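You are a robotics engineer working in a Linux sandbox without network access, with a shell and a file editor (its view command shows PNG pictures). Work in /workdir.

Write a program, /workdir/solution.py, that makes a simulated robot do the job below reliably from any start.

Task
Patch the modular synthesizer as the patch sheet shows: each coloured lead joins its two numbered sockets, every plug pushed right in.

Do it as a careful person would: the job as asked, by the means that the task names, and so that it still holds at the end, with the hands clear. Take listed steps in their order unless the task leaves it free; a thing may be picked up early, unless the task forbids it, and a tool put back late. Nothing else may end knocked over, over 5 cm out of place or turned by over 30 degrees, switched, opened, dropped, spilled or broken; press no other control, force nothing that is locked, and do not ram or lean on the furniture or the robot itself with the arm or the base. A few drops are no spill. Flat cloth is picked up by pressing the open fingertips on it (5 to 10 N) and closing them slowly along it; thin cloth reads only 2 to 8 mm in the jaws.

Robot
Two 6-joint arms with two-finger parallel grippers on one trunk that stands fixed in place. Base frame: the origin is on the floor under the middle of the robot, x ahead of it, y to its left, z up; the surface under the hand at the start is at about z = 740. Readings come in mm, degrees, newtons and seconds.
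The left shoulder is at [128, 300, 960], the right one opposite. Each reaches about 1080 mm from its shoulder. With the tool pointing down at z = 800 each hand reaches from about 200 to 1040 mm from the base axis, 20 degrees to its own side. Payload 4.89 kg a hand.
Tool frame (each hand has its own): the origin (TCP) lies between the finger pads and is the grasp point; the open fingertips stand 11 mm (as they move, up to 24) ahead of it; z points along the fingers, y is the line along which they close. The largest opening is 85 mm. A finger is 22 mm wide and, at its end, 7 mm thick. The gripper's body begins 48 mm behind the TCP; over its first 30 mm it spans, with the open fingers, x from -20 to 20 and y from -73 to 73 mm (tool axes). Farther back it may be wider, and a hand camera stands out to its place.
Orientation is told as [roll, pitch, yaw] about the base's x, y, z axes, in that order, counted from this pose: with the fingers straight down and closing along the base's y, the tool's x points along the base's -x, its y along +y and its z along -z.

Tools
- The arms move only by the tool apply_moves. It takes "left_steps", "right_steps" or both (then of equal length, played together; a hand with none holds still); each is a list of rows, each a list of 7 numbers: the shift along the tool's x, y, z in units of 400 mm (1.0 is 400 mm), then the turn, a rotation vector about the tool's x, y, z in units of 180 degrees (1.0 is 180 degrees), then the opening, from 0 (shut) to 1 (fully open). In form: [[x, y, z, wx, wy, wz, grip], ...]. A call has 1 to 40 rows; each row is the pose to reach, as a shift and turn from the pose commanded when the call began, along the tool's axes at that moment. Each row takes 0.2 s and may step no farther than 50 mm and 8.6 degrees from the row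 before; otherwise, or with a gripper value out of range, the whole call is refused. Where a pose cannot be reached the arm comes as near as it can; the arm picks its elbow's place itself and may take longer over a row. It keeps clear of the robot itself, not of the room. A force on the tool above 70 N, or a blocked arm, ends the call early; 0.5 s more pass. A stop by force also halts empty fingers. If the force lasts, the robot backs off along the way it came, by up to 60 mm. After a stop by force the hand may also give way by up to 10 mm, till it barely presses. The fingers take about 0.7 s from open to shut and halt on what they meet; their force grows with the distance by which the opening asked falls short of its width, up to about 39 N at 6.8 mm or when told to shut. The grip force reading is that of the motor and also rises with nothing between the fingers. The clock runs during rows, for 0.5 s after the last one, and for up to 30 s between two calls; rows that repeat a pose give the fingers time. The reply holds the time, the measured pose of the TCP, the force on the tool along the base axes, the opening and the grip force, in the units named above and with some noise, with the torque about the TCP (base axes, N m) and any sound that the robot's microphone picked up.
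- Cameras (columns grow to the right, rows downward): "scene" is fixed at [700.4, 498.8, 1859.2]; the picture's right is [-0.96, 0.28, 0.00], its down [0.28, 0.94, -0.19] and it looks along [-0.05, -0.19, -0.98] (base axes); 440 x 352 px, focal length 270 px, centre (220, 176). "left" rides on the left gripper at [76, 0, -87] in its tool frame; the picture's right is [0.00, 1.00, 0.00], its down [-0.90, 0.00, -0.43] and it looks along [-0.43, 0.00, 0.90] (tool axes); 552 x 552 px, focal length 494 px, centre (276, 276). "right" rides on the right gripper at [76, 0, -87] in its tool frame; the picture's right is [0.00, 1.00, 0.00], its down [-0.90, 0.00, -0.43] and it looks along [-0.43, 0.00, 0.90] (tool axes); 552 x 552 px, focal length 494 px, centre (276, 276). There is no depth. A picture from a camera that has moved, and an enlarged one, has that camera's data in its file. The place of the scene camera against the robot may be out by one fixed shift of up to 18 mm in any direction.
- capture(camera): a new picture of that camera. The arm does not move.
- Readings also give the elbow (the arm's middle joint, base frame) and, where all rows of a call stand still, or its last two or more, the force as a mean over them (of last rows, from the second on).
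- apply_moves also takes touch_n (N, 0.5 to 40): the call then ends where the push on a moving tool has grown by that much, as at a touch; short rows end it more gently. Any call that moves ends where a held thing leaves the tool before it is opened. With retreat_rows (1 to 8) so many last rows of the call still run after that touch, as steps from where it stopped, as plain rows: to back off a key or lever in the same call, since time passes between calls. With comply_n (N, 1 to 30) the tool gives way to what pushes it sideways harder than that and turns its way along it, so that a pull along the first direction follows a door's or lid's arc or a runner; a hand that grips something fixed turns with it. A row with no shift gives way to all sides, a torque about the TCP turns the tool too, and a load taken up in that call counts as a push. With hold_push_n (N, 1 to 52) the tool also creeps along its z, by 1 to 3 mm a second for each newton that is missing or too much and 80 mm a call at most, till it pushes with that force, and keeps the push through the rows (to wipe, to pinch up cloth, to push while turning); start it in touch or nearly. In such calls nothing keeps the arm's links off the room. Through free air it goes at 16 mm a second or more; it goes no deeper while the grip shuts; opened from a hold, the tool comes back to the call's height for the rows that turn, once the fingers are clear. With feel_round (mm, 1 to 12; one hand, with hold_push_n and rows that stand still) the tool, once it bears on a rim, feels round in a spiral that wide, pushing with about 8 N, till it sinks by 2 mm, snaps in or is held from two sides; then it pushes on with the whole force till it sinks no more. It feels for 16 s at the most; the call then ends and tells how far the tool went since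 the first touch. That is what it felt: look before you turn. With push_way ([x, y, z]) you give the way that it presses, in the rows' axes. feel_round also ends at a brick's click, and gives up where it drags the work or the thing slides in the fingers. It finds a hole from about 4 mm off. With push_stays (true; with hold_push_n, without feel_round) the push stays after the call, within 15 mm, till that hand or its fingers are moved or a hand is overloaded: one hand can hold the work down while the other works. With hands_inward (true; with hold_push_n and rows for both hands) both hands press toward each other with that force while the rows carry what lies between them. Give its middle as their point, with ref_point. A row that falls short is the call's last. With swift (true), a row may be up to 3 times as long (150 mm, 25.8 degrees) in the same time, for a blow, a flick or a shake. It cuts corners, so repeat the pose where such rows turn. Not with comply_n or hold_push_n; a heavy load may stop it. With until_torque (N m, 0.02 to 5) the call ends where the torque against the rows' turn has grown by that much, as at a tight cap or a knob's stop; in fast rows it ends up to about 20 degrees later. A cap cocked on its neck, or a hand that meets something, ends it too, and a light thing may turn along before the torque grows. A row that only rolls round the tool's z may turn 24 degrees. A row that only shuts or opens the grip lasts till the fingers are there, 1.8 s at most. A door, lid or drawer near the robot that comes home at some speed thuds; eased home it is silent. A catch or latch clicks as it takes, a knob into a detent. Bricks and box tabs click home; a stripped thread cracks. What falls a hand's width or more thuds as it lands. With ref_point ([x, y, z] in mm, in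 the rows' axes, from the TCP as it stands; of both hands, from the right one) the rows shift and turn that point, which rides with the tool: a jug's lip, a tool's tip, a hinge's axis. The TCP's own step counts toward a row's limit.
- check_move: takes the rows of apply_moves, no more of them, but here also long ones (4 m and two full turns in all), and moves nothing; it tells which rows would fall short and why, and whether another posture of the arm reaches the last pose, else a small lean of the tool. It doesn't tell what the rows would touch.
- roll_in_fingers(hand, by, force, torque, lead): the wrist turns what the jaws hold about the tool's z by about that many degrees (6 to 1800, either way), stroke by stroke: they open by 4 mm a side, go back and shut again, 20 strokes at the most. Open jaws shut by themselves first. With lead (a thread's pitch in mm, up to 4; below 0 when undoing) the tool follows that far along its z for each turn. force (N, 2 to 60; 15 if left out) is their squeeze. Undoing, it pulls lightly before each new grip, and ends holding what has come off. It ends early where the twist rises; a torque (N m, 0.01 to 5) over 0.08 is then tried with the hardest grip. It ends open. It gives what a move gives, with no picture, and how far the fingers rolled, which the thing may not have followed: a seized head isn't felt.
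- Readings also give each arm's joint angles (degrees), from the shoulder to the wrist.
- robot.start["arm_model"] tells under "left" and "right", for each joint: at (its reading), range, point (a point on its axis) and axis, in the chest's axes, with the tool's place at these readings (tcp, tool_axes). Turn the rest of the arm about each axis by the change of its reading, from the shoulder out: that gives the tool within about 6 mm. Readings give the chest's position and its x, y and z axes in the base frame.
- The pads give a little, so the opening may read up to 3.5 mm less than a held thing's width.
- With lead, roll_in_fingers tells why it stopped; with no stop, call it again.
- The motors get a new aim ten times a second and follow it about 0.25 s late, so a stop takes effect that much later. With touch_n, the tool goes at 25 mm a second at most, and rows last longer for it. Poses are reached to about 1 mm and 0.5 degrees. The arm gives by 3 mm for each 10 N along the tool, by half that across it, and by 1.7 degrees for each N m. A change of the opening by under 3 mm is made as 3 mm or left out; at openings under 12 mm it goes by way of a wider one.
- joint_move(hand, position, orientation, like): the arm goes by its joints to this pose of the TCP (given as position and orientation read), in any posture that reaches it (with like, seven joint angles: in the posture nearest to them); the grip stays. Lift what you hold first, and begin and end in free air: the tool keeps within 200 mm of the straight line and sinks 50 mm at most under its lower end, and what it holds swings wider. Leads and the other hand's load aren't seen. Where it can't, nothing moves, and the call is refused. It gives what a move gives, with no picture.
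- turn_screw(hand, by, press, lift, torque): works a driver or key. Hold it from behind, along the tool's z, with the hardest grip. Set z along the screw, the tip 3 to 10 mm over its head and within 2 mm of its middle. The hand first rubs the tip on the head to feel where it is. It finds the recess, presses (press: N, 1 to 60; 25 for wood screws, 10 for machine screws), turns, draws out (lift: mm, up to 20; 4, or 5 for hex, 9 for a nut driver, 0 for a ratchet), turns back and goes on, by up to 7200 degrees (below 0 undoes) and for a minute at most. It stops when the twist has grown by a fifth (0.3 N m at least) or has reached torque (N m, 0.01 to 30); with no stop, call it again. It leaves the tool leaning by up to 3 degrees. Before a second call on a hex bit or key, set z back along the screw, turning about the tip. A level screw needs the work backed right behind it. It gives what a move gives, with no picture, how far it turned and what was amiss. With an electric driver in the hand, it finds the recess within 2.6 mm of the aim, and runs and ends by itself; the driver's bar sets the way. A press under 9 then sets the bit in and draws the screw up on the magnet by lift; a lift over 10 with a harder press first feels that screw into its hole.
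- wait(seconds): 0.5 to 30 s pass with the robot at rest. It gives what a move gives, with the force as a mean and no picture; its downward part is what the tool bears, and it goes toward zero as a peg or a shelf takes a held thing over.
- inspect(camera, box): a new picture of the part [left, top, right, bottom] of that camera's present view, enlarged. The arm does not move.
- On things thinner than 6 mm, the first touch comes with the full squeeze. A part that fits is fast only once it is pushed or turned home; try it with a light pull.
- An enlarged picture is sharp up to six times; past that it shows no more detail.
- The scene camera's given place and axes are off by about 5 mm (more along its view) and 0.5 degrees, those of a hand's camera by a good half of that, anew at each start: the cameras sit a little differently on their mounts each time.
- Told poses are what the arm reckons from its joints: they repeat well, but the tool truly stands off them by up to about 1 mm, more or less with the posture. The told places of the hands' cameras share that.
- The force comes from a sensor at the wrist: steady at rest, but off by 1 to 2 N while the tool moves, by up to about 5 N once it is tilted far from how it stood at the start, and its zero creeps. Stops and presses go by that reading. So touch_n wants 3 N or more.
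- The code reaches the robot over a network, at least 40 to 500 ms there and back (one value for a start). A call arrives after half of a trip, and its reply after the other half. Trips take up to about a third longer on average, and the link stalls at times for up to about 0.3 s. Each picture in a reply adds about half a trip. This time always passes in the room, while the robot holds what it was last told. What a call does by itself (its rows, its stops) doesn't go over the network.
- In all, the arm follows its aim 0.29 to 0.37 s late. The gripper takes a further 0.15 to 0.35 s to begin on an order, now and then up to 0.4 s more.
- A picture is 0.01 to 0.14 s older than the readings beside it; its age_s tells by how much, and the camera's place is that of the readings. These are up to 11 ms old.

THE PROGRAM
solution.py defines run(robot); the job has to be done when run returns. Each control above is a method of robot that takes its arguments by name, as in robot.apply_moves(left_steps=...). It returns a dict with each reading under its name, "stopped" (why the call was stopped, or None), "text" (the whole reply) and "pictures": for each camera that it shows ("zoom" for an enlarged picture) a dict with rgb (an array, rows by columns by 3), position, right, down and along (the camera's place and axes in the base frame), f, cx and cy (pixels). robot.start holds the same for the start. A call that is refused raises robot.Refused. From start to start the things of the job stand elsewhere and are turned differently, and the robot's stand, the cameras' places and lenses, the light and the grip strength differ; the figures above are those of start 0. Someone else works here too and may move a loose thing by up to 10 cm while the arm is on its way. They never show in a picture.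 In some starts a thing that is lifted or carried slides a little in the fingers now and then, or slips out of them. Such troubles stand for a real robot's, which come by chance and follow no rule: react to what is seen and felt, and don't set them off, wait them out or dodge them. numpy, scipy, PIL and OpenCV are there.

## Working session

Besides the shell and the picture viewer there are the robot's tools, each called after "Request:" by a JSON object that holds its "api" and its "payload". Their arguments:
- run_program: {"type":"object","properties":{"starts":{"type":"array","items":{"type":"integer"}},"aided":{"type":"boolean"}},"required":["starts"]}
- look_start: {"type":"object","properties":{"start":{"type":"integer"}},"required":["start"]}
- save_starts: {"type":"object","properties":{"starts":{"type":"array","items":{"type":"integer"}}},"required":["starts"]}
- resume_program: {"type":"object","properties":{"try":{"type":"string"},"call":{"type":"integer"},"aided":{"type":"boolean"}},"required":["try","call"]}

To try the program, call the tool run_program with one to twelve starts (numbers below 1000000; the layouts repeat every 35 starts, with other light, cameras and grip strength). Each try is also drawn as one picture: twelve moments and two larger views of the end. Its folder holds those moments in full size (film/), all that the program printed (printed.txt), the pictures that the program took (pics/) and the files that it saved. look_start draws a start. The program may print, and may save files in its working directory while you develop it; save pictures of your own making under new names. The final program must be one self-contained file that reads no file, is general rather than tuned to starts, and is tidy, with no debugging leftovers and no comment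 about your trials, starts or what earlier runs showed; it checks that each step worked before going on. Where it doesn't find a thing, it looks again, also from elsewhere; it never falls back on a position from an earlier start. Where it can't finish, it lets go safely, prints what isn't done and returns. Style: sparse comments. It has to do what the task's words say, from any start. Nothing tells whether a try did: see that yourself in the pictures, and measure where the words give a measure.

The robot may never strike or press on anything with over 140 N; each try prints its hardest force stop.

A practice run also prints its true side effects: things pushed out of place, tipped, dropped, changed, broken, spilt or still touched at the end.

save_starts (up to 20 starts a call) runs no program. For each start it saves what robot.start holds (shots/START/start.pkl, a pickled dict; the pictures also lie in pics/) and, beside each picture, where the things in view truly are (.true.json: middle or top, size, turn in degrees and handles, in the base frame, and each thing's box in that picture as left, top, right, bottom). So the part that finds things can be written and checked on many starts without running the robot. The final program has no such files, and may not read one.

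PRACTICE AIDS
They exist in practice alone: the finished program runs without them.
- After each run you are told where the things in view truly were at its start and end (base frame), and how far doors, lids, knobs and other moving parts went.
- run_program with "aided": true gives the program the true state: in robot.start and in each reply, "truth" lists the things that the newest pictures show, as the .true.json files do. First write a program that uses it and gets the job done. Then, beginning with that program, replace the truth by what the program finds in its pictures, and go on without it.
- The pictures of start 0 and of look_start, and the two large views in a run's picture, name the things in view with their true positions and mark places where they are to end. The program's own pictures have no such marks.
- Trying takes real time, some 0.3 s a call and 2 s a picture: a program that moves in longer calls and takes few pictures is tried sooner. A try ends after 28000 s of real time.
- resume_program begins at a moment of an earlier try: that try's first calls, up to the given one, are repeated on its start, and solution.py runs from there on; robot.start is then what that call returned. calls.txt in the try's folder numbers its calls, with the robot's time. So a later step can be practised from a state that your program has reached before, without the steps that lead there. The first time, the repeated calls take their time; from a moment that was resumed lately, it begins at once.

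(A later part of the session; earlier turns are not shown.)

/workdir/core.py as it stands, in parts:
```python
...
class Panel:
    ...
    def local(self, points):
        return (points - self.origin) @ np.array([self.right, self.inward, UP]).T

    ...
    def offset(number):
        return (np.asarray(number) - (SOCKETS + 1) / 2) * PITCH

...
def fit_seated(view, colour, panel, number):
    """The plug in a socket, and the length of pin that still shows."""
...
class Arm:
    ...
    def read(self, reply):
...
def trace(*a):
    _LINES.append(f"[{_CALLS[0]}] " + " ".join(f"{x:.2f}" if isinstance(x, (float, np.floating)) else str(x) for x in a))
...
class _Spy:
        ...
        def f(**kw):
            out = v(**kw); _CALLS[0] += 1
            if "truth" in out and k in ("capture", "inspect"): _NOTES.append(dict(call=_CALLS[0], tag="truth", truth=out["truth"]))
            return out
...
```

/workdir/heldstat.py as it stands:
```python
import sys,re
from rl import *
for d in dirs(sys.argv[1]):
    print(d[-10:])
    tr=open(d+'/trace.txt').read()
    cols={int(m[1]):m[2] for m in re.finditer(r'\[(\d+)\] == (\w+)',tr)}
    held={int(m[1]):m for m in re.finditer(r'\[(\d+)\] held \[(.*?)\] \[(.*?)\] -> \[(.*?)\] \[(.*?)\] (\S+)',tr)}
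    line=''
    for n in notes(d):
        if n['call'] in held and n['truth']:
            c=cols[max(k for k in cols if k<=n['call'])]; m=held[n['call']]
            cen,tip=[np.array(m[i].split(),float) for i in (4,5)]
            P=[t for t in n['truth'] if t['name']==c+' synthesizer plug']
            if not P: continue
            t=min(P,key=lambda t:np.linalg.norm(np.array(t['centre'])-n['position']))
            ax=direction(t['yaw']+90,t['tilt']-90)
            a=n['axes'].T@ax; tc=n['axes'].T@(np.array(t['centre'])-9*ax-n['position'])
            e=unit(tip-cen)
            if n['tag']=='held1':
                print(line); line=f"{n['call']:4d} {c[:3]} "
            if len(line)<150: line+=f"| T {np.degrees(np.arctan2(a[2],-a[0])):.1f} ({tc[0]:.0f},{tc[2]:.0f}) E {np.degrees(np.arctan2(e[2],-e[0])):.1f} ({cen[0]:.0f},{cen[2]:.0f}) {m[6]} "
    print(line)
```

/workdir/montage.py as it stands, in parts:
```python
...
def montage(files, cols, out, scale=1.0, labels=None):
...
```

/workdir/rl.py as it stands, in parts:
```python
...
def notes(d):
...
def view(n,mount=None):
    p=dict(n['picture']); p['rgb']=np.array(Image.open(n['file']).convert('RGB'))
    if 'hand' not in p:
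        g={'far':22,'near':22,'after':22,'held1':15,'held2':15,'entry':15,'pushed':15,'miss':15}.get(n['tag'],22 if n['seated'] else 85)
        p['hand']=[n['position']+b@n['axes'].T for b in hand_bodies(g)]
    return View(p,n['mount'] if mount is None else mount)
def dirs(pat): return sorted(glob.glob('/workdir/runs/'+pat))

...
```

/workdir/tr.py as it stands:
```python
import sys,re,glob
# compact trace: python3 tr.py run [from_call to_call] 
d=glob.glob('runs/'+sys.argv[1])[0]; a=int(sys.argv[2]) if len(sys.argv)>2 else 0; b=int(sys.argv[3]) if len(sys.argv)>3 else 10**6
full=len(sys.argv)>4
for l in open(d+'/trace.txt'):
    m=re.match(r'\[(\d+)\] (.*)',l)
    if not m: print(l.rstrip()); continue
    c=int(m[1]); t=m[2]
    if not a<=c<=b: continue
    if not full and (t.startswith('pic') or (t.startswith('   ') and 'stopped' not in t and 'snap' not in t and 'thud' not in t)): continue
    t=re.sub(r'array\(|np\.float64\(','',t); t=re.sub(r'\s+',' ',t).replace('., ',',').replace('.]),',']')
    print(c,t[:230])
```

```bash
cd /workdir && python3 tr.py 013_start44 352 385 full | cut -c1-260; grep -n "stopped in row 3 (right" runs/013_start44/trace.txt | cut -c1-500; sed -n 360,372p runs/013_start44/calls.txt | cut -c1-400
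```

```text
352  r 599.90 [ 423.5 -282.4 1097.6] [ 0.4 -0.5 0.5] F [ 0.7 -0.5 2.2] gap 0.00 
352 == purple 10 0
352 grasp (0, 25, 0)
353  l 601.90 [695.1 135.3 879.5] [-45. 25. 0.3] F [-0.1 0.5 0. ] gap 21.60 
354  l 603.80 [531.1 91.5 883.6] [-46.8 25. -0.4] F [0.1 0.6 0.1] gap 21.60 
355 pic far
355 plugs purple [([281,-87] -2, 0.81), ([322,-88] -1, 0.78)]
356  l 606.40 [547.6 74.3 800.5] [-46.9 25.1 0.1] F [0.1 0.8 0.2] gap 21.60 
357 pic near
357 lying [281.2 -87.3 -34.2] -46.57 -0.27 0.68
358  l 608.20 [546.9 74.1 789.9] [-46.9 25.1 0.1] F [0.4 0.4 0.4] gap 21.60 
359  l 610.90 [547.4 73.8 773.8] [-46.3 24.6 0.2] F [0. 0.7 0.4] gap 21.60 
359 short 0.61
360  l 612.60 [547.4 73.8 773.7] [-46.3 24.6 0.2] F [0. 0.6 0.4] gap 14.80 
361  l 613.90 [547.5 74.1 813.9] [-46.3 24.6 0.2] F [ 0.1 0.3 -0.4] gap 14.80 
362 pic held1
362 held [ 0.9 0. 21.5] [-41.8 0. 41.2] -> [-0.6 0. 23.1] [-43.5 -0.2 42.2] 0.75
363  l 617.90 [678.3 206. 883.4] [-44.9 24.1 -0.1] F [ 0.1 0.4 -0.1] gap 14.80 
364 pic check
364 held [-0.6 0. 23.1] [-43.5 -0.2 42.2] -> [-2.7 -0.1 26. ] [-45.9 -0.3 44.4] 0.83
364 track [ 0.2 0.2 -0. ] 0.85
364 brace 282.00 100 0
365  r 622.60 [685.4 -66.2 910.6] [44.6 -0.1 0. ] F [ 1.2 -0.5 2.3] gap 0.00 
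366  r 624.10 [685.1 -65.6 883.5] [45.1 -0. 0. ] F [ 0. -0.2 2.9] gap 0.00 
367  r 625.20 [684.4 -65. 881.8] [45.1 0.1 0. ] F [-0.3 -0.6 5.2] gap 9.70 stopped in row 3 (right hand): the force on the tool passed its limit at 70 N (the readings are from after the stop); the commanded pose is now the me 
367 braced [-0.5 0.2 1.7] [-0.3 -0.6 5.2]
368  l 626.90 [675.8 208.8 811.1] [-44.5 23. 0.2] F [0.1 0.5 0.1] gap 14.80 
369 pic held2
369 held [-2.7 -0.1 26. ] [-45.9 -0.3 44.4] -> [-1.9 0.1 25.2] [-45.1 -0.1 43.9] 0.76
369 hole [-0.5 0. -0.2]
370  l 629.50 [702.4 181.6 809.9] [-45. 23.5 0. ] F [-0.1 0.7 0.2] gap 14.80 
370 tip -3.3 push 0.0 side 0.0 0.0 T 0.00 0.00
371  l 630.90 [704.3 180.1 810. ] [-45. 23.5 0. ] F [0.1 0.3 0. ] gap 14.80 
371 tip -0.9 push -0.4 side 0.1 -0.2 T -0.05 -0.00
372  l 632.20 [706.3 177.6 809.6] [-45. 23.5 0. ] F [-0.3 0.3 -0.1] gap 14.80 
372 tip 2.3 push -0.1 side 0.4 -0.3 T 0.03 0.03
373  l 633.50 [708.4 175.3 809.9] [-45. 23.4 0. ] F [-0.1 1.8 -0.5] gap 14.80 
373 tip 5.3 push 0.8 side -0.8 -0.7 T 0.02 -0.00
374  l 634.80 [711. 173.5 809.4] [-45. 23.5 0. ] F [0.1 0.6 0. ] gap 14.80 
374 tip 8.5 push -0.2 side -0.1 -0.2 T 0.01 -0.02
375  l 636.10 [712.8 172. 809.6] [-45. 23.5 0. ] F [-0.1 0.6 -0.3] gap 14.80 
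375 tip 10.8 push -0.1 side 0.1 -0.5 T 0.07 -0.02
376  l 637.40 [714.4 169.8 809.4] [-44.9 23.4 0. ] F [-1.7 2.8 -0.3] gap 14.80 
376 tip 13.5 push 2.6 side -0.4 -0.5 T 0.09 0.02
377  l 638.70 [715.7 168.8 809.6] [-45. 23.2 0. ] F [-4.2 5.3 -0.1] gap 14.80 
377 tip 15.0 push 6.2 side -0.4 -0.3 T 0.02 -0.03
378  l 640.00 [717.5 167.3 809.4] [-44.9 23.2 0. ] F [-5. 5.9 -0.7] gap 14.80 
378 tip 17.4 push 7.1 side -0.2 -0.9 T 0.11 -0.02
379  l 641.40 [719.5 165.6 809.5] [-45. 23.2 -0.1] F [-4.8 4.9 -0.1] gap 14.80 
379 tip 20.0 push 6.3 side 0.4 -0.3 T 0.04 -0.01
380  l 642.70 [720.1 164.7 809.5] [-44.9 23.1 0. ] F [-6.5 8. 0.2] gap 14.80 
380 tip 21.0 push 9.7 side -0.6 0.0 T 0.11 -0.02
381  l 644.00 [721.3 163.8 809.4] [-44.9 22.8 -0.5] F [-11.4 10.2 1.2] gap 14.80 
381 tip 22.4 push 14.7 side 1.3 1.0 T 0.11 0.02
382  l 645.30 [721.8 163.1 809.5] [-44.8 22.6 -0.4] F [-13.5 14.8 1.4] gap 14.80 
382 tip 23.1 push 19.4 side -0.5 1.2 T 0.10 -0.02
383  l 646.60 [724. 160.8 809.1] [-44.8 22.6 -0.4] F [-11.9 13.1 -0.3] gap 14.80 
383 tip 26.3 push 17.1 side -0.4 -0.5 T 0.12 -0.01
384  l 647.90 [726. 159. 809.1] [-44.8 22.6 -0.4] F [-11.5 12.7 -0.2] gap 14.80 
384 tip 29.0 push 16.5 side -0.4 -0.4 T 0.08 -0.01
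385  l 649.20 [727.9 156.9 809.1] [-44.9 22.6 -0.4] F [-11.3 12.6 -0.5] gap 14.80 
385 tip 31.8 push 16.3 side -0.5 -0.7 T 0.13 -0.02
654:[367]    r 625.20 [684.4 -65.  881.8] [45.1  0.1  0. ] F [-0.3 -0.6  5.2] gap 9.70 stopped in row 3 (right hand): the force on the tool passed its limit at 70 N (the readings are from after the stop); the commanded pose is now the me 
360 612.6 s apply_moves
361 613.9 s apply_moves
362 614.0 s capture
363 617.9 s apply_moves
364 618.0 s capture
365 622.6 s apply_moves
366 624.1 s apply_moves
367 625.2 s apply_moves
368 626.9 s apply_moves
369 627.0 s capture
370 629.5 s apply_moves
371 630.9 s apply_moves
372 632.2 s apply_moves
```

View /workdir/runs/013_start44/film.png

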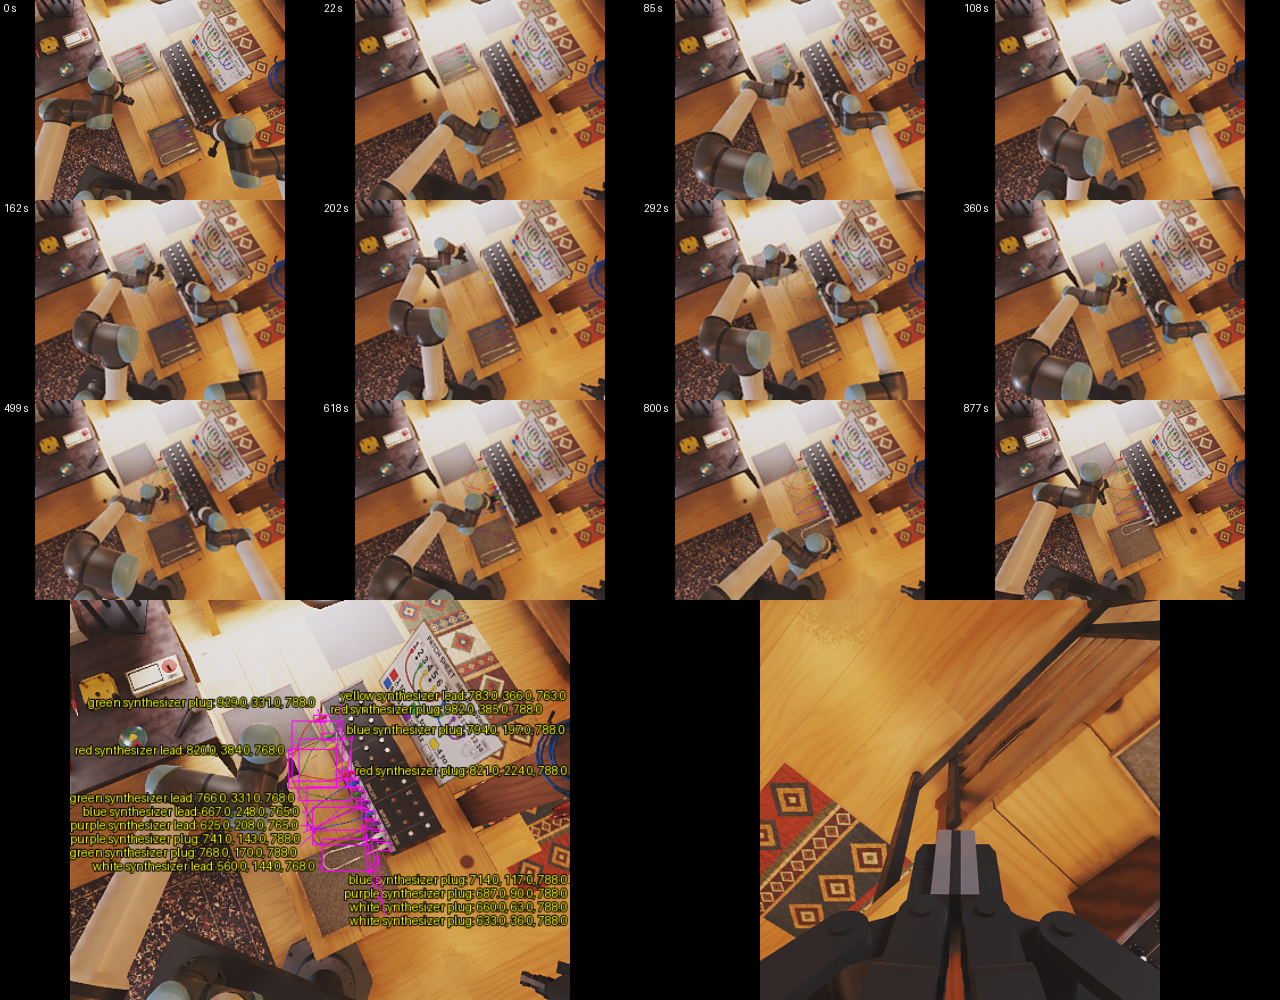

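```bash
cd /workdir && for d in runs/013_start*; do echo $d; grep -B1 "braced" $d/trace.txt | grep -v "^--" | paste - - | sed -E 's/.*F (\[[^]]*\]) gap ([0-9.]*).*braced (\[[^]]*\]).*/\1 gap \2 d \3/' | tr -s ' ' | awk '{printf "%s | ", $0} END{print ""}'; done | cut -c1-700
```

```text
runs/013_start42
[-6.4 -5.2 49.5] gap 0.00 d [-0.5 -0.6 0.1] | [-6.3 -5.2 49.7] gap 0.00 d [-0.3 -0.4 0.3] | [-14.7 -6.5 50.8] gap 0.00 d [-0.2 0. 2.4] | [-6.1 -5.5 50. ] gap 0.00 d [-0.6 -0.5 -0.2] | [-8.4 -5.2 50.1] gap 0.00 d [-0.8 -0.6 0.1] | [-6.7 -4.9 50. ] gap 0.00 d [-1.1 -0.8 0.4] | [-9.1 -6.4 50.5] gap 0.00 d [-0.9 0.3 -0.4] | [-11.7 -5.1 50.2] gap 0.00 d [-0.1 0.5 2.5] | [-12.8 -3.2 51.4] gap 0.00 d [-0.7 0.7 2.3] | [-10.9 -4.7 50.4] gap 0.00 d [-0.2 0.7 2.3] | [-12.3 -2.5 50.2] gap 0.00 d [-0.1 0.1 2.4] | [-11.2 -3.8 50.4] gap 0.00 d [-0.2 0.4 2.3] | 
runs/013_start43
[-9.9 -5.4 49.6] gap 0.00 d [-0.9 -0.5 -1.1] | [-7.5 -4.9 50.7] gap 0.00 d [-0.7 -0. -1.1] | [-10.9 -4.4 49.5] gap 0.00 d [-0.5 -0.6 1.7] | [-7.4 -4.6 50.3] gap 0.00 d [-0.4 -0.9 -0.8] | [-7.7 -4.7 50. ] gap 0.00 d [-0.9 -0.3 -0.9] | [-7.5 -4.5 50.1] gap 0.00 d [-0.4 -1. -0.9] | [-10.9 -4.9 48.8] gap 0.00 d [-0.2 -0.1 -0.9] | [-11.4 -4.7 49.3] gap 0.00 d [-0.3 0.1 1.3] | [-11.3 -4.8 49.6] gap 0.00 d [-0.1 -0.4 1.7] | [-11.1 -5.1 48.8] gap 0.00 d [ 0.2 -0.4 1.6] | [-11.8 -2.7 49.3] gap 0.00 d [-0.5 -0. 1.3] | [-11.8 -5. 49.3] gap 0.00 d [-0.2 -0.4 1.7] | 
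runs/013_start44
[-11.3 -6.4 50.3] gap 0.00 d [-0.3 -0.5 -1.9] | [-7.3 -4.9 49.1] gap 0.00 d [-0.6 0.4 -2.1] | [-9.7 -4.6 48.5] gap 0.00 d [-0.2 -0.3 0.6] | [-8.2 -5.8 50.3] gap 0.00 d [-0.6 -0.2 -2. ] | [-11. -6.4 51.2] gap 0.00 d [-1.2 -0.8 -2. ] | [-11. -7. 50.9] gap 0.00 d [-1. -0.2 -1.8] | [-9.9 -5.6 50.1] gap 0.00 d [-1.2 -0.3 -2. ] | [-9.6 -3.9 50. ] gap 0.00 d [-0.5 0.2 0.4] | [-0.3 -0.6 5.2] gap 9.70 d [-0.5 0.2 1.7] | [-5.5 -8.1 48.8] gap 0.40 d [ 1.6 -0.9 0.9] | [-5.1 -9.3 49.1] gap 0.70 d [ 1.6 -1.1 0.6] | [-5.7 -9.4 48.5] gap 0.70 d [ 1.3 -1.6 0.8] | 
runs/013_start45
[-10.7 -7. 49.9] gap 0.00 d [-0.3 -0.5 0. ] | [-11. -7.2 50.4] gap 0.00 d [-0.7 -0.4 -0.4] | [-10.4 -5.9 49.4] gap 0.00 d [ 0. -0.1 2.4] | [-7.8 -6.5 50.4] gap 0.00 d [-0. -0.3 -0.1] | [-11.1 -6.8 49.8] gap 0.00 d [-0.7 -0.6 -0.6] | [-9.8 -7.4 49.2] gap 0.00 d [-1.1 -0.1 -1. ] | [-10.6 -6.8 49.6] gap 0.00 d [-0.5 0.5 -0.3] | [-9.9 -6.9 49.4] gap 0.00 d [-0. -0.2 2.1] | [-10.1 -5.7 49.4] gap 0.00 d [-0.3 0.4 2. ] | [-11.1 -6.6 51.7] gap 0.00 d [-0.5 0. 2.2] | [-13. -6.2 50.6] gap 0.00 d [-0.7 0.3 2. ] | [-9.6 -4. 49.2] gap 0.00 d [-0.2 1. 2.1] | 
runs/013_start46
[-8. -6.8 49.9] gap 0.00 d [-0.5 -1.2 -0.8] | [-8.9 -6.9 50.2] gap 0.00 d [-0.9 -0.5 -0.9] | [-15.5 -9. 50.8] gap 0.00 d [-0.6 -0.2 1.6] | [-7.4 -7.3 50.3] gap 0.00 d [-1.2 -0.7 -0.9] | [-5. -5.1 50.2] gap 0.00 d [-0.9 -0.1 -0.9] | [-5.3 -2.9 50.4] gap 0.00 d [-0.6 -0. -1.1] | [-7.7 -6.3 50.9] gap 0.00 d [-0.5 -0.4 -0.8] | [-9.6 -4.8 48.9] gap 0.00 d [-0.3 -0.1 1.6] | [-9.2 -5.2 50.7] gap 0.00 d [0.5 0.4 1.5] | [-11.5 -6.9 50.3] gap 0.00 d [-0.2 -0.1 1.6] | [-10.4 -5.6 50.3] gap 0.00 d [-0.2 0.5 1.5] | [-10.3 -4.8 50.4] gap 0.00 d [-0.3 0.2 1.6] | 
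runs/013_start47
[-7.6 -4.4 50. ] gap 0.00 d [-0.7 -0.8 0.1] | [-10.9 -6.1 50.6] gap 0.00 d [-0.8 -0.5 0.1] | [-10.9 -5. 50.3] gap 0.00 d [-0.3 0.1 2.3] | [-10.4 -5.9 50. ] gap 0.00 d [-1.1 0.1 0. ] | [-8. -4.8 50.2] gap 0.00 d [-0.3 -0.8 0.1] | [-9.5 -8.1 50.5] gap 0.00 d [-0.5 -0.3 -0.2] | [-7.7 -5.1 50.4] gap 0.00 d [-0.6 -0.2 0.1] | [-10.4 -5.1 48.5] gap 0.00 d [-0.3 0.5 2.4] | [-11.9 -6.2 50.9] gap 0.00 d [-0.3 0.4 2.3] | [-11.1 -5.2 50. ] gap 0.00 d [ 0. -0. 2.4] | [-12.8 -6.5 49.8] gap 0.00 d [-0.2 0.4 2.3] | [-11.6 -6.4 51.6] gap 0.00 d [-0.4 0.2 2.3] | 
runs/013_start48
[-8.3 -6.7 50.1] gap 0.00 d [-0.9 -0. -0.5] | [-7.8 -7.3 49.8] gap 0.00 d [-0.6 -0.2 -0.5] | [-10.9 -6.3 50.1] gap 0.00 d [-0.2 0.3 2. ] | [-10.4 -8.3 50.3] gap 0.00 d [-1.5 -0.8 -0.4] | [-7.8 -7.6 50.5] gap 0.00 d [-0.6 -0.2 -0.4] | [-10.2 -8.1 49.4] gap 0.00 d [-0.8 -1.1 0. ] | [-9.5 -8.2 49.1] gap 0.00 d [-0.8 0. -0.4] | [-10.4 -7.3 50. ] gap 0.00 d [ 1. -0.4 2.3] | [-10.1 -6.2 50.4] gap 0.00 d [0.1 0. 2.2] | [-10.2 -6.3 50.1] gap 0.00 d [-0.5 0.1 2. ] | [-10.1 -7.1 50.2] gap 0.00 d [-1. 0. 1.7] | [-10.1 -6.1 50.1] gap 0.00 d [0.2 0.2 2.1] | 
runs/013_start49
[-7.5 -6.3 49.9] gap 0.00 d [-1.2 -0.4 -0.7] | [-7.6 -6.7 50.3] gap 0.00 d [-1.3 -0.1 -0.7] | [-9.5 -1.3 49.9] gap 0.00 d [0.1 0.6 1.9] | [-4.6 -6.9 50.4] gap 0.00 d [-1.2 -0.5 -0.8] | [-5.4 -6.1 51.2] gap 0.00 d [-0.4 -0.3 -0.7] | [-4.9 -7.1 48.9] gap 0.00 d [-1. -0.1 -0.8] | [-8.4 -7.1 50.6] gap 0.00 d [-1.3 -0.4 -0.6] | [-10.9 -5.8 49.7] gap 0.00 d [-0.5 -0. 2. ] | [-11.6 -5. 50.2] gap 0.00 d [-0.1 0.1 1.8] | [-11.4 -6.1 49. ] gap 0.00 d [-0.1 0.3 2.1] | [-12.2 -6.1 49.2] gap 0.00 d [-0.3 0.8 1.6] | [-10.5 -5.1 50.1] gap 0.00 d [-0.6 -0.4 1.8] | 
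runs/013_start50
[-7.6 -5.1 49.5] gap 0.00 d [-0.9 -0. -0.2] | [-10.4 -8.3 49.5] gap 0.00 d [-0.6 -0.3 -0.1] | [-9.9 -2.1 49.4] gap 0.00 d [0.2 0.5 2.1] | [-9.2 -7.9 49.1] gap 0.00 d [-0.7 -0.7 -0.1] | [-9. -8.4 48.9] gap 0.00 d [-0.7 -0.6 -0.1] | [-10.2 -5.2 49.3] gap 0.00 d [-1.8 -0.2 -0.3] | [-10.9 -4.8 49.7] gap 0.00 d [-0.8 0.1 0. ] | [-11.5 -4.5 48.6] gap 0.00 d [-0.4 -0.1 2.1] | [-12. -5.2 50. ] gap 0.00 d [0. 0.9 2.1] | [-13.6 -4.2 49.8] gap 0.00 d [-0.2 0.4 2. ] | [-11.7 -5.2 49.1] gap 0.00 d [ 0.4 -0.6 2.1] | [-13.3 -6.5 50.2] gap 0.00 d [0.3 0.7 2.4] | 
runs/013_start51
[-7.5 -5.7 49.9] gap 0.00 d [-0.5 -0.1 -0.8] | [-10. -6.5 50.6] gap 0.00 d [-0.9 -0.1 -1.3] | [-11.8 -5. 49.9] gap 0.00 d [-0.5 0. 1.3] | [-7.1 -5.5 49.3] gap 0.00 d [-0.5 -0.2 -1.3] | [-9.7 -5.1 49.4] gap 0.00 d [-0.4 -0.7 -0.9] | [-9.8 -6.7 50. ] gap 0.00 d [-0.8 0.1 -1. ] | [-8.2 -5.4 50.5] gap 0.00 d [-0.3 0. -1.2] | [-11.6 -4.3 50.5] gap 0.00 d [0.1 0.4 1.5] | [-10.9 -4.7 50. ] gap 0.00 d [-0.5 0. 1.4] | [-10.9 -4.4 48.6] gap 0.00 d [-0.6 0.1 1.4] | [-10.9 -2.6 50.3] gap 0.00 d [-0.5 1.1 1.4] | [-11.7 -4.9 50.1] gap 0.00 d [0.3 0.3 1.4] | 
runs/013_start52
[-10.6 -5.6 49.6] gap 0.00 d [-0.3 0.2 -1.1] | [-11.1 -5.9 50. ] gap 0.00 d [-0.4 -0.6 -1. ] | [-11.2 -5.2 49.8] gap 0.00 d [-0.2 0.3 1.7] | [-11.1 -6.6 50. ] gap 0.00 d [-1.2 -0.2 -1.1] | [-8.8 -5.3 50.3] gap 0.00 d [-0.1 -0.3 -0.8] | [-10.2 -6.7 49.4] gap 0.00 d [-0.7 -0.3 -1. ] | [-9.5 -5.1 50.3] gap 0.00 d [-0.7 -0.3 -1. ] | [-13. -5.8 52.5] gap 0.00 d [ 0.1 -0.2 1.6] | [-11.1 -5.2 50.1] gap 0.00 d [-0.1 -0.4 1.8] | [-11. -4.7 49.6] gap 0.00 d [0. 0.4 1.5] | [-10.7 -5. 49.9] gap 0.00 d [-0.3 0.4 1.4] | [-10.4 -5.2 49.4] gap 0.00 d [-0.1 -0.2 1.4] | 
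runs/013_start53
[-7.9 -5.1 50. ] gap 0.00 d [ 0.3 -0.6 0.3] | [-11.4 -6.5 49.8] gap 0.00 d [-1.5 -0.1 -0.3] | [-11.1 -4.5 49.3] gap 0.00 d [ 0.8 -0.4 2.6] | [-11.1 -6.4 50.6] gap 0.00 d [-1.5 -1. -0.2] | [-11.1 -5.6 49.9] gap 0.00 d [-0. -0.3 -0.1] | [-11.1 -6. 50.5] gap 0.00 d [-0.8 -0.7 0.2] | [-9. -5.5 50.5] gap 0.00 d [-0.3 -0.5 0.3] | [-10.8 -4.8 49.5] gap 0.00 d [-0.4 0.5 2.2] | [-10.9 -2.5 48.5] gap 0.00 d [0.3 0.3 2.3] | [-11.5 -4.8 49. ] gap 0.00 d [-0.4 -0.2 2.2] | [-13.3 -3.6 51.5] gap 0.00 d [0. 0.6 2.2] | [-12.5 -3.4 49.8] gap 0.00 d [-0.4 0.2 2.2] | 
```

```bash
cd /workdir && cat > summ.py <<'EOF'
import sys,re,glob
import numpy as np
for d in sorted(glob.glob('runs/'+sys.argv[1])):
    L=open(d+'/trace.txt').read().splitlines()
    held=[float(l.split()[-1]) for l in L if re.match(r'\[\d+\] held ',l)]
    ly=[float(l.split()[-1]) for l in L if re.match(r'\[\d+\] lying ',l)]
    se=[(float(l.split()[2]),float(l.split()[3]),l.split()[4]) for l in L if re.match(r'\[\d+\] seated ',l)]
    fi=[(float(l.split()[3]),float(l.split()[4])) for l in L if re.match(r'\[\d+\] final ',l)]
    tr=[float(l.split()[-1]) for l in L if re.match(r'\[\d+\] track ',l)]
    pushes=[];cur=0
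    for l in L:
        m=re.match(r'\[\d+\] tip \S+ push (\S+)',l)
        if m: cur=max(cur,float(m[1]))
        if re.match(r'\[\d+\] seated ',l): pushes.append(round(cur)); cur=0
    sh=[float(l.split()[-1]) for l in L if re.match(r'\[\d+\] short ',l)]
    gr=[l.split('grasp ')[1] for l in L if re.match(r'\[\d+\] grasp ',l) and '(0, 25, 0)' not in l]
    print(d[5:], f'held {min(held):.2f} lying {min(ly):.2f} seated {min(s[0] for s in se):.1f}..{max(s[0] for s in se):.1f} sc {min(s[1] for s in se):.2f} unsnapped {sum(s[2]!="True" for s in se)} final {min(f[0] for f in fi):.1f}..{max(f[0] for f in fi):.1f} sc {min(f[1] for f in fi):.2f} track {min(tr):.2f} push {min(pushes)}..{max(pushes)} short {max(sh):.1f}', gr, 'miss',sum('pic miss' in l for l in L), [l for l in L if 'setback' in l], L[-1])
EOF
python3 summ.py '013_*'; python3 heldstat.py '013_*' | tail -30
```

```text
013_start42 held 0.61 lying 0.66 seated -0.5..0.2 sc 0.74 unsnapped 0 final -0.5..0.1 sc 0.66 track 0.74 push 16..28 short 1.4 [] miss 0 [] [519] cpu 89.82
013_start43 held 0.64 lying 0.68 seated -0.7..0.1 sc 0.70 unsnapped 0 final -0.6..0.1 sc 0.73 track 0.74 push 14..23 short 1.7 [] miss 0 [] [520] cpu 92.26
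013_start44 held 0.56 lying 0.58 seated -0.4..0.7 sc 0.56 unsnapped 0 final -0.4..0.6 sc 0.45 track 0.75 push 16..27 short 0.7 [] miss 0 [] [528] cpu 90.95
013_start45 held 0.59 lying 0.71 seated -0.4..4.1 sc 0.59 unsnapped 1 final -0.6..0.3 sc 0.63 track 0.73 push 13..29 short 0.9 [] miss 0 [] [532] cpu 89.88
013_start46 held 0.65 lying 0.70 seated -0.6..11.8 sc 0.71 unsnapped 2 final -0.7..0.4 sc 0.72 track 0.75 push 15..38 short 2.0 [] miss 0 [] [557] cpu 91.84
013_start47 held 0.59 lying 0.68 seated -0.3..0.3 sc 0.67 unsnapped 0 final -0.3..0.0 sc 0.63 track 0.71 push 14..26 short 0.6 [] miss 0 [] [524] cpu 90.83
013_start48 held 0.59 lying 0.67 seated -0.6..0.4 sc 0.68 unsnapped 0 final -0.4..0.2 sc 0.68 track 0.73 push 14..26 short 1.4 [] miss 0 [] [520] cpu 90.05
013_start49 held 0.66 lying 0.71 seated -0.4..0.1 sc 0.62 unsnapped 0 final -0.4..0.1 sc 0.61 track 0.74 push 14..27 short 1.6 [] miss 0 [] [524] cpu 89.51
013_start50 held 0.61 lying 0.64 seated -0.5..-0.1 sc 0.70 unsnapped 0 final -0.4..0.1 sc 0.63 track 0.71 push 14..27 short 0.9 [] miss 0 [] [521] cpu 89.93
013_start51 held 0.66 lying 0.72 seated -0.3..-0.1 sc 0.71 unsnapped 0 final -0.4..0.1 sc 0.71 track 0.74 push 15..27 short 1.3 [] miss 0 [] [530] cpu 89.80
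013_start52 held 0.59 lying 0.67 seated -0.5..7.3 sc 0.65 unsnapped 1 final -0.4..0.1 sc 0.69 track 0.72 push 16..28 short 1.9 [] miss 0 [] [542] cpu 89.10
013_start53 held 0.57 lying 0.65 seated -0.3..0.1 sc 0.60 unsnapped 0 final -0.7..0.3 sc 0.45 track 0.72 push 14..22 short 1.4 [] miss 0 [] [521] cpu 90.43
 282 blu | T 25.0 (0,21) E 24.8 (1,22) 0.77 | T 24.7 (1,21) E 24.7 (1,22) 0.83 | T 24.8 (0,20) E 24.4 (0,23) 0.78 
 324 blu | T 26.9 (-1,20) E 26.0 (-1,24) 0.73 | T 26.2 (-1,21) E 26.2 (-1,22) 0.80 | T 26.5 (-0,21) E 26.1 (-1,23) 0.72 
 364 pur | T 24.9 (1,20) E 24.9 (1,22) 0.79 | T 25.0 (0,21) E 24.3 (0,23) 0.81 | T 24.5 (1,20) E 24.4 (1,22) 0.73 
 406 pur | T 25.0 (1,20) E 24.0 (-0,25) 0.72 | T 24.9 (1,20) E 24.3 (0,24) 0.76 | T 25.3 (1,20) E 24.0 (1,23) 0.69 
 446 whi | T 24.8 (-0,21) E 24.7 (1,22) 0.66 | T 24.8 (0,21) E 24.3 (0,23) 0.66 | T 24.5 (0,21) E 24.9 (1,22) 0.74 
 486 whi | T 24.8 (1,21) E 24.5 (1,22) 0.69 | T 24.6 (1,21) E 24.2 (0,24) 0.74 | T 25.0 (1,21) E 25.1 (2,21) 0.68 
13_start52

 116 gre | T 24.8 (2,21) E 23.9 (1,24) 0.84 | T 25.1 (1,21) E 23.7 (-0,24) 0.78 | T 24.7 (2,20) E 24.0 (1,23) 0.72 
 158 gre | T 24.8 (2,20) E 24.9 (1,22) 0.75 | T 25.0 (1,21) E 24.4 (0,23) 0.79 | T 24.8 (2,20) E 24.8 (1,23) 0.80 
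 197 red | T 24.8 (0,21) E 24.5 (0,23) 0.84 | T 24.5 (0,21) E 24.2 (-0,23) 0.81 | T 24.5 (0,21) E 24.5 (1,22) 0.73 
 239 red | T 26.1 (1,21) E 26.1 (0,22) 0.77 | T 26.1 (2,21) E 25.6 (0,23) 0.80 | T 25.8 (1,21) E 25.7 (0,23) 0.78 
 279 blu | T 24.6 (-0,21) E 24.1 (0,22) 0.70 | T 24.2 (0,21) E 24.0 (0,23) 0.75 | T 23.9 (1,22) E 24.4 (1,22) 0.77 
 321 blu | T 26.0 (1,21) E 26.0 (0,23) 0.77 | T 25.7 (0,21) E 25.7 (0,22) 0.74 | T 26.1 (1,20) E 25.9 (0,22) 0.70 
 360 pur | T 24.9 (1,21) E 24.4 (0,22) 0.76 | T 24.4 (1,21) E 24.3 (0,24) 0.74 | T 24.3 (1,20) E 24.6 (1,22) 0.71 
 402 pur | T 25.0 (0,21) E 24.3 (-1,24) 0.73 | T 25.4 (0,21) E 24.7 (0,23) 0.75 | T 24.7 (0,22) E 24.5 (0,23) 0.69 
 441 whi | T 24.8 (1,21) E 24.6 (1,22) 0.64 | T 24.9 (1,21) E 24.5 (0,23) 0.68 | T 24.4 (1,21) E 24.3 (0,23) 0.71 
 497 whi | T 24.9 (0,21) E 24.5 (0,22) 0.59 | T 24.5 (0,21) E 24.9 (0,22) 0.69 | T 24.9 (-0,21) E 24.7 (-0,23) 0.71 
13_start53

 114 gre | T 24.9 (1,19) E 24.5 (-0,23) 0.77 | T 24.4 (1,20) E 24.0 (-1,24) 0.76 | T 24.1 (2,21) E 24.4 (0,24) 0.73 
 156 gre | T 22.9 (1,20) E 22.5 (0,24) 0.73 | T 22.8 (1,21) E 22.1 (-1,25) 0.78 | T 23.1 (1,20) E 22.3 (-0,24) 0.73 
 196 red | T 24.9 (0,21) E 24.7 (-0,24) 0.82 | T 25.0 (0,21) E 24.3 (-1,25) 0.84 | T 25.1 (1,21) E 24.1 (-2,25) 0.79 
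 237 red | T 25.1 (2,20) E 22.8 (0,24) 0.67 | T 24.8 (1,20) E 24.7 (2,22) 0.78 | T 24.5 (2,21) E 24.7 (1,23) 0.75 
 278 blu | T 24.8 (0,21) E 24.4 (-1,24) 0.80 | T 24.4 (0,21) E 24.3 (-1,24) 0.82 | T 24.4 (-0,22) E 23.8 (-2,24) 0.76 
 319 blu | T 26.3 (-0,21) E 26.7 (-0,23) 0.71 | T 26.9 (-0,21) E 26.3 (-1,23) 0.82 | T 26.9 (-0,22) E 26.3 (-1,24) 0.76 
 358 pur | T 25.0 (1,21) E 24.4 (1,23) 0.76 | T 24.7 (2,20) E 24.5 (1,24) 0.81 | T 25.1 (2,20) E 24.5 (1,23) 0.75 
 399 pur | T 25.1 (-1,21) E 24.7 (-1,24) 0.71 | T 23.7 (-1,22) E 23.8 (-2,24) 0.83 | T 23.7 (0,22) E 24.1 (-1,24) 0.79 
 439 whi | T 25.0 (2,21) E 26.8 (0,22) 0.57 | T 24.7 (2,21) E 24.4 (1,24) 0.69 | T 24.7 (1,20) E 24.9 (2,21) 0.78 
 479 whi | T 24.9 (1,21) E 24.5 (0,23) 0.68 | T 24.4 (1,22) E 25.0 (1,22) 0.74 | T 25.2 (1,21) E 24.9 (1,22) 0.86 
```

```bash
cd /workdir && grep -n "seated.*False" runs/013_start*/trace.txt; python3 tr.py 013_start46 385 440 | cut -c1-200
```

```text
runs/013_start45/trace.txt:686:[383] seated 4.13 0.72 False
runs/013_start46/trace.txt:697:[389] seated 11.05 0.78 False
runs/013_start46/trace.txt:798:[446] seated 11.76 0.78 False
runs/013_start52/trace.txt:844:[471] seated 7.32 0.65 False
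385 tip 36.3 push 22.2 side 0.9 2.8 T -0.02 0.02
389 track [ 0.2 -0. -0. ] 0.92
389 seated 11.05 0.78 False
392 tip 18.9 push 0.0 side 0.0 0.0 T 0.00 0.00
393 tip 18.9 push 7.8 side 1.2 1.2 T -0.04 0.06
394 tip 19.0 push 17.1 side 1.3 2.5 T -0.12 0.05
395 tip 19.0 push 22.3 side 0.3 3.1 T -0.18 0.00
396 tip 25.1 push 13.2 side -0.2 0.5 T 0.07 -0.03
397  l 692.70 [675.2 279.9 805.8] [-44.7 7.1 -0.2] F [-9.6 8. -0.6] gap 8.00 snap
397 tip 28.3 push 11.7 side 0.7 -0.8 T 0.13 0.04
398 tip 29.1 push 14.1 side -1.1 0.6 T 0.06 -0.05
399 tip 29.2 push 17.3 side 0.3 -0.2 T 0.11 -0.01
403 track [ 0.1 -0.2 0. ] 0.91
403 seated 0.14 0.80 True
407 plugs purple [([313,-93] -51, 0.71)]
407 == purple 12 0
407 grasp (0, 25, 0)
409 plugs purple [([313,-93] -52, 0.82)]
411 lying [313.4 -92.4 -35.8] -96.03 -0.02 0.70
413  l 720.10 [493.1 161.4 773.2] [-96. 25. 0.1] F [-0.5 -2.4 0.2] gap 22.40 stopped in row 10 (left hand): the force on the tool changed by as much as was asked; the commanded pose now lies on the ro
413 short 1.70
416 held [ 1.8 -0. 22.7] [-40.8 -0. 42.6] -> [ 0.8 -0.2 23.3] [-42. 0.1 42.8] 0.74
418 held [ 0.8 -0.2 23.3] [-42. 0.1 42.8] -> [ 0.1 -0.1 24.3] [-42.8 0.1 43.4] 0.81
418 track [-0.1 -0.2 0.1] 0.81
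418 brace 282.00 100 0
421 braced [-0.2 -0.1 1.6] [-11.5 -6.9 50.3]
423 held [ 0.1 -0.1 24.3] [-42.8 0.1 43.4] -> [ 0.2 0.3 24. ] [-42.7 0.5 43. ] 0.72
423 hole [-0.5 -0. -0.4]
424 tip -3.9 push 0.0 side 0.0 0.0 T 0.00 0.00
425 tip -0.9 push -0.6 side -0.3 0.6 T -0.15 -0.04
426 tip 2.0 push -0.4 side -0.4 0.4 T -0.10 -0.05
427 tip 4.8 push 1.2 side 0.8 -0.8 T -0.05 -0.03
428 tip 7.6 push -0.2 side 1.5 0.2 T -0.03 -0.03
429 tip 11.1 push 0.0 side 1.3 -0.1 T -0.01 0.00
430 tip 12.9 push 3.5 side 1.2 0.7 T -0.08 0.00
431 tip 14.0 push 7.5 side 0.1 -0.5 T -0.01 -0.02
432 tip 16.8 push 6.4 side -0.8 -0.4 T 0.02 -0.01
433 tip 18.7 push 8.0 side 0.0 -0.4 T -0.01 -0.05
434 tip 20.3 push 12.0 side 0.7 0.1 T 0.07 -0.05
435 tip 21.3 push 15.2 side 0.7 0.4 T 0.02 -0.07
436 tip 22.0 push 19.9 side 0.3 1.3 T 0.02 -0.04
437 tip 24.4 push 19.7 side 0.6 0.6 T -0.00 -0.03
438 tip 27.2 push 20.4 side 2.1 2.8 T -0.13 0.04
439 tip 29.7 push 19.8 side -1.1 1.7 T -0.05 -0.12
440 tip 32.0 push 20.2 side 0.1 3.4 T -0.16 -0.06
```

```bash
cd /workdir && grep -hE "\] final " runs/013_start*/trace.txt | awk '{print $3, $5}' | sort -k2 -n | head -12; grep -hE "\] seated " runs/013_start*/trace.txt | sort -k4 -n | head; grep -E "\] (final|pic final)" runs/013_start44/trace.txt runs/013_start53/trace.txt; cat rl.py montage.py; ls runs/013_start44/pics | tail -20
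```

```text
13 0.45
13 0.45
13 0.61
13 0.63
13 0.63
13 0.63
14 0.63
10 0.65
12 0.66
14 0.66
10 0.67
10 0.68
[472] seated 0.74 0.56 True
[477] seated 0.31 0.59 True
[466] seated 0.13 0.60 True
[468] seated 0.00 0.62 True
[471] seated 7.32 0.65 False
[469] seated 0.26 0.67 True
[465] seated 0.24 0.68 True
[513] seated 0.01 0.69 True
[464] seated -0.07 0.70 True
[465] seated -0.33 0.70 True
runs/013_start44/trace.txt:[517] pic final
runs/013_start44/trace.txt:[517] final 12 -0.09 0.69
runs/013_start44/trace.txt:[517] final 13 0.57 0.45
runs/013_start44/trace.txt:[517] final 14 0.18 0.63
runs/013_start44/trace.txt:[519] pic final
runs/013_start44/trace.txt:[519] final 9 -0.07 0.75
runs/013_start44/trace.txt:[519] final 10 -0.06 0.70
runs/013_start44/trace.txt:[519] final 11 -0.05 0.76
runs/013_start44/trace.txt:[521] pic final
runs/013_start44/trace.txt:[521] final 8 -0.20 0.77
runs/013_start44/trace.txt:[521] final 6 -0.33 0.76
runs/013_start44/trace.txt:[521] final 7 -0.09 0.78
runs/013_start44/trace.txt:[523] pic final
runs/013_start44/trace.txt:[523] final 3 -0.21 0.77
runs/013_start44/trace.txt:[523] final 4 -0.03 0.75
runs/013_start44/trace.txt:[525] pic final
runs/013_start44/trace.txt:[525] final 1 -0.40 0.79
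runs/013_start53/trace.txt:[510] pic final
runs/013_start53/trace.txt:[510] final 12 0.23 0.70
runs/013_start53/trace.txt:[510] final 13 -0.65 0.45
runs/013_start53/trace.txt:[510] final 14 0.34 0.66
runs/013_start53/trace.txt:[512] pic final
runs/013_start53/trace.txt:[512] final 9 -0.03 0.73
runs/013_start53/trace.txt:[512] final 10 -0.28 0.65
runs/013_start53/trace.txt:[512] final 11 -0.02 0.74
runs/013_start53/trace.txt:[514] pic final
runs/013_start53/trace.txt:[514] final 8 0.18 0.77
runs/013_start53/trace.txt:[514] final 6 -0.18 0.77
runs/013_start53/trace.txt:[514] final 7 -0.09 0.80
runs/013_start53/trace.txt:[516] pic final
runs/013_start53/trace.txt:[516] final 3 -0.13 0.72
runs/013_start53/trace.txt:[516] final 4 0.13 0.76
runs/013_start53/trace.txt:[518] pic final
runs/013_start53/trace.txt:[518] final 1 -0.17 0.77
import pickle,glob,json,numpy as np
from PIL import Image
from core import *
def notes(d):
    d=glob.glob('/workdir/runs/'+d)[0] if not d.startswith('/') else d
    N=pickle.load(open(d+'/notes.pkl','rb')); T={n['call']:n['truth'] for n in N if n['tag']=='truth'}
    out=[]; F=[f for f in sorted(glob.glob(d+'/pics/*.png'),key=lambda f:int(f.split('/')[-1].split('_')[0])) if not f.split('/')[-1].startswith('000_')]
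    F=F[len(F)-sum(n['tag']!='truth' for n in N):]
    for n in N:
        if n['tag']=='truth': continue
        n['file']=F[len(out)]; n['truth']=T.get(n['call']); n['dir']=d
        if n['panel'] is not None: n['panel']=Panel(*n['panel'])
        out.append(n)
    return out
def view(n,mount=None):
    p=dict(n['picture']); p['rgb']=np.array(Image.open(n['file']).convert('RGB'))
    if 'hand' not in p:
        g={'far':22,'near':22,'after':22,'held1':15,'held2':15,'entry':15,'pushed':15,'miss':15}.get(n['tag'],22 if n['seated'] else 85)
        p['hand']=[n['position']+b@n['axes'].T for b in hand_bodies(g)]
    return View(p,n['mount'] if mount is None else mount)
def dirs(pat): return sorted(glob.glob('/workdir/runs/'+pat))

def old8():
    import logs as LG
    cal=pickle.load(open('/workdir/cal8.pkl','rb'))
    for d in LG.runs(8,8):
        L=pickle.load(open(d+'/log.pkl','rb')); m,o,h=cal[d]; V=[]
        for t,r in L:
            if r.get('pictures'):
                p=dict(r['pictures']['left']); p['hand']=[pos+b@R.T for b in hand_bodies(gap)]; V.append((t,View(p,m)))
            elif 'left_position' in r:
                pos=np.array(r['left_position']); R=Rotation.from_euler('xyz',r['left_orientation'],degrees=True).as_matrix()@FLIP; gap=r['left_finger_gap']
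        yield int(d.split('start')[1]),Panel(o,h),V
import sys, numpy as np
from PIL import Image, ImageDraw
def montage(files, cols, out, scale=1.0, labels=None):
    ims=[Image.open(f).convert('RGB') if isinstance(f,str) else Image.fromarray(f) for f in files]
    w=int(max(i.width for i in ims)*scale); h=int(max(i.height for i in ims)*scale)
    rows=(len(ims)+cols-1)//cols
    M=Image.new('RGB',(w*cols,h*rows))
    for k,i in enumerate(ims):
        i=i.resize((int(i.width*scale),int(i.height*scale)),Image.LANCZOS)
        if labels: ImageDraw.Draw(i).text((3,3),str(labels[k]),fill=(0,255,255))
        M.paste(i,((k%cols)*w,(k//cols)*h))
    M.save(out)
if __name__=='__main__':
    import os
    montage(sys.argv[4:],int(sys.argv[2]),sys.argv[1],float(sys.argv[3]),[os.path.basename(f) for f in sys.argv[4:]])
534_left.json
534_left.png
536_left.json
536_left.png
541_left.json
541_left.png
563_left.json
563_left.png
567_left.json
567_left.png
569_left.json
569_left.png
571_left.json
571_left.png
573_left.json
573_left.png
575_left.json
575_left.png
577_left.json
577_left.png
```

```bash
cd /workdir && python3 - <<'EOF'
from rl import *
from montage import montage
ims=[]
for d in ('013_start44','013_start53'):
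    N=notes(d)
    ims+=[[n for n in N if n['tag']=='after'][-2]['file'],[n for n in N if n['tag']=='final'][0]['file']]
montage(ims,2,'view/m.png',0.9)
EOF
```

```text
(no output)
```

View /workdir/view/m.png

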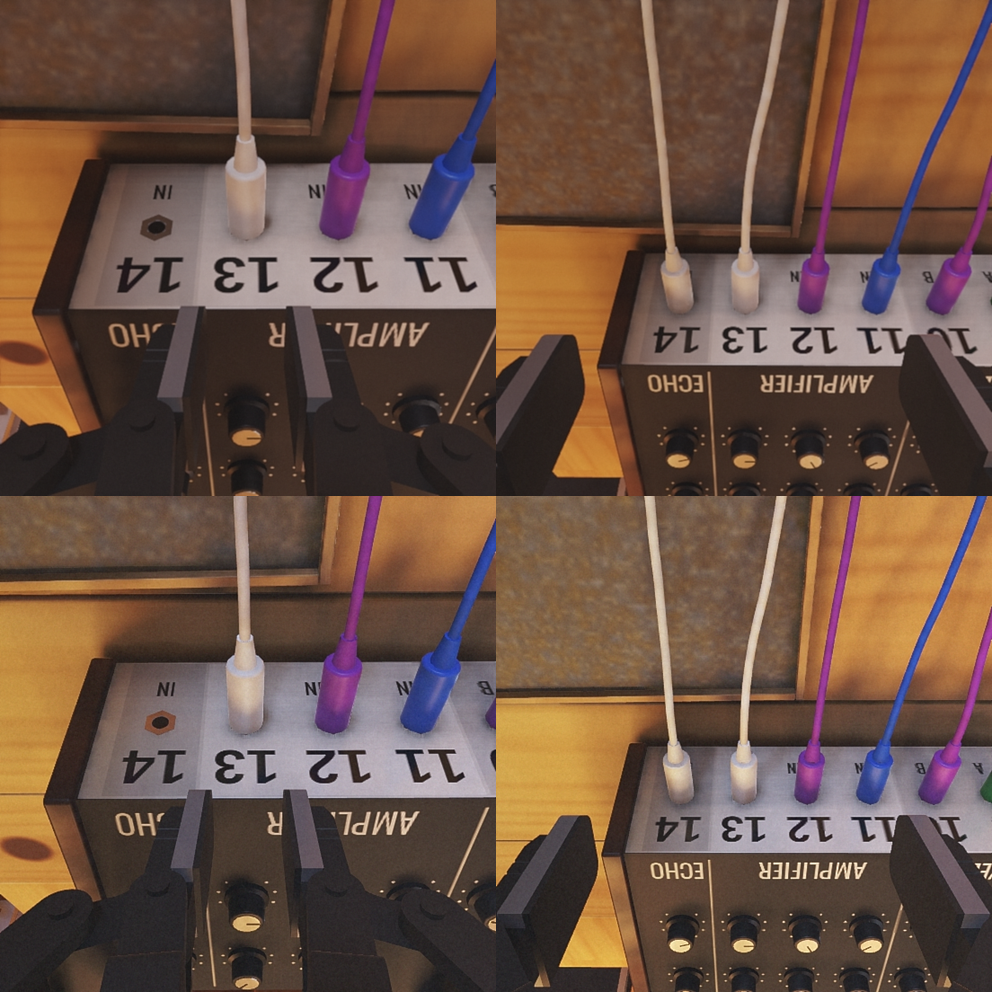

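```bash
cd /workdir && cat > t_abs.py <<'EOF'
from rl import *
import sys
from multiprocessing import Pool
def job(d):
    out=[]
    for n in notes(d):
        if n['tag']=='after' and n['seated']:
            num=list(n['seated'])[-1]
            for m in (num-1,num+1):
                if 1<=m<=14 and m not in n['seated'] and m>=11:
                    p,s=fit_seated(view(n),'white',n['panel'],m); out.append((round(p.score,2),round(s),m,d[-7:],'after'))
        if n['tag']=='final':
            v=view(n); mid=n['panel'].local(n['position'])[0]
            for m in (2,5):
                if abs(n['panel'].offset(m)-mid)<45:
                    for c in ('white','yellow','red'):
                        p,s=fit_seated(v,c,n['panel'],m); out.append((round(p.score,2),round(s),m,d[-7:],c))
    return out
with Pool(4) as P: R=sum(P.map(job,dirs('013_*')),[])
R.sort(reverse=True); print(len(R)); print(R[:20]); print(np.percentile([r[0] for r in R],[10,50,90]))
EOF
nproc; python3 t_abs.py
```

```text
2
110
[(0.29, -1, 2, 'start53', 'red'), (0.28, 0, 5, 'start53', 'red'), (0.28, -1, 2, 'start53', 'yellow'), (0.27, 0, 2, 'start44', 'yellow'), (0.27, 0, 2, 'start44', 'red'), (0.27, -11, 2, 'start46', 'white'), (0.26, 0, 5, 'start53', 'yellow'), (0.26, 0, 5, 'start44', 'red'), (0.26, -1, 2, 'start51', 'yellow'), (0.26, -1, 2, 'start51', 'red'), (0.25, 0, 5, 'start44', 'yellow'), (0.25, -2, 2, 'start46', 'red'), (0.25, -10, 2, 'start49', 'white'), (0.25, -11, 2, 'start53', 'white'), (0.24, 0, 2, 'start45', 'yellow'), (0.24, -1, 2, 'start52', 'red'), (0.24, -1, 2, 'start50', 'red'), (0.24, -1, 2, 'start48', 'yellow'), (0.24, -1, 2, 'start48', 'red'), (0.24, -9, 5, 'start51', 'yellow')]
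[0.1 0.2 0.2]
```

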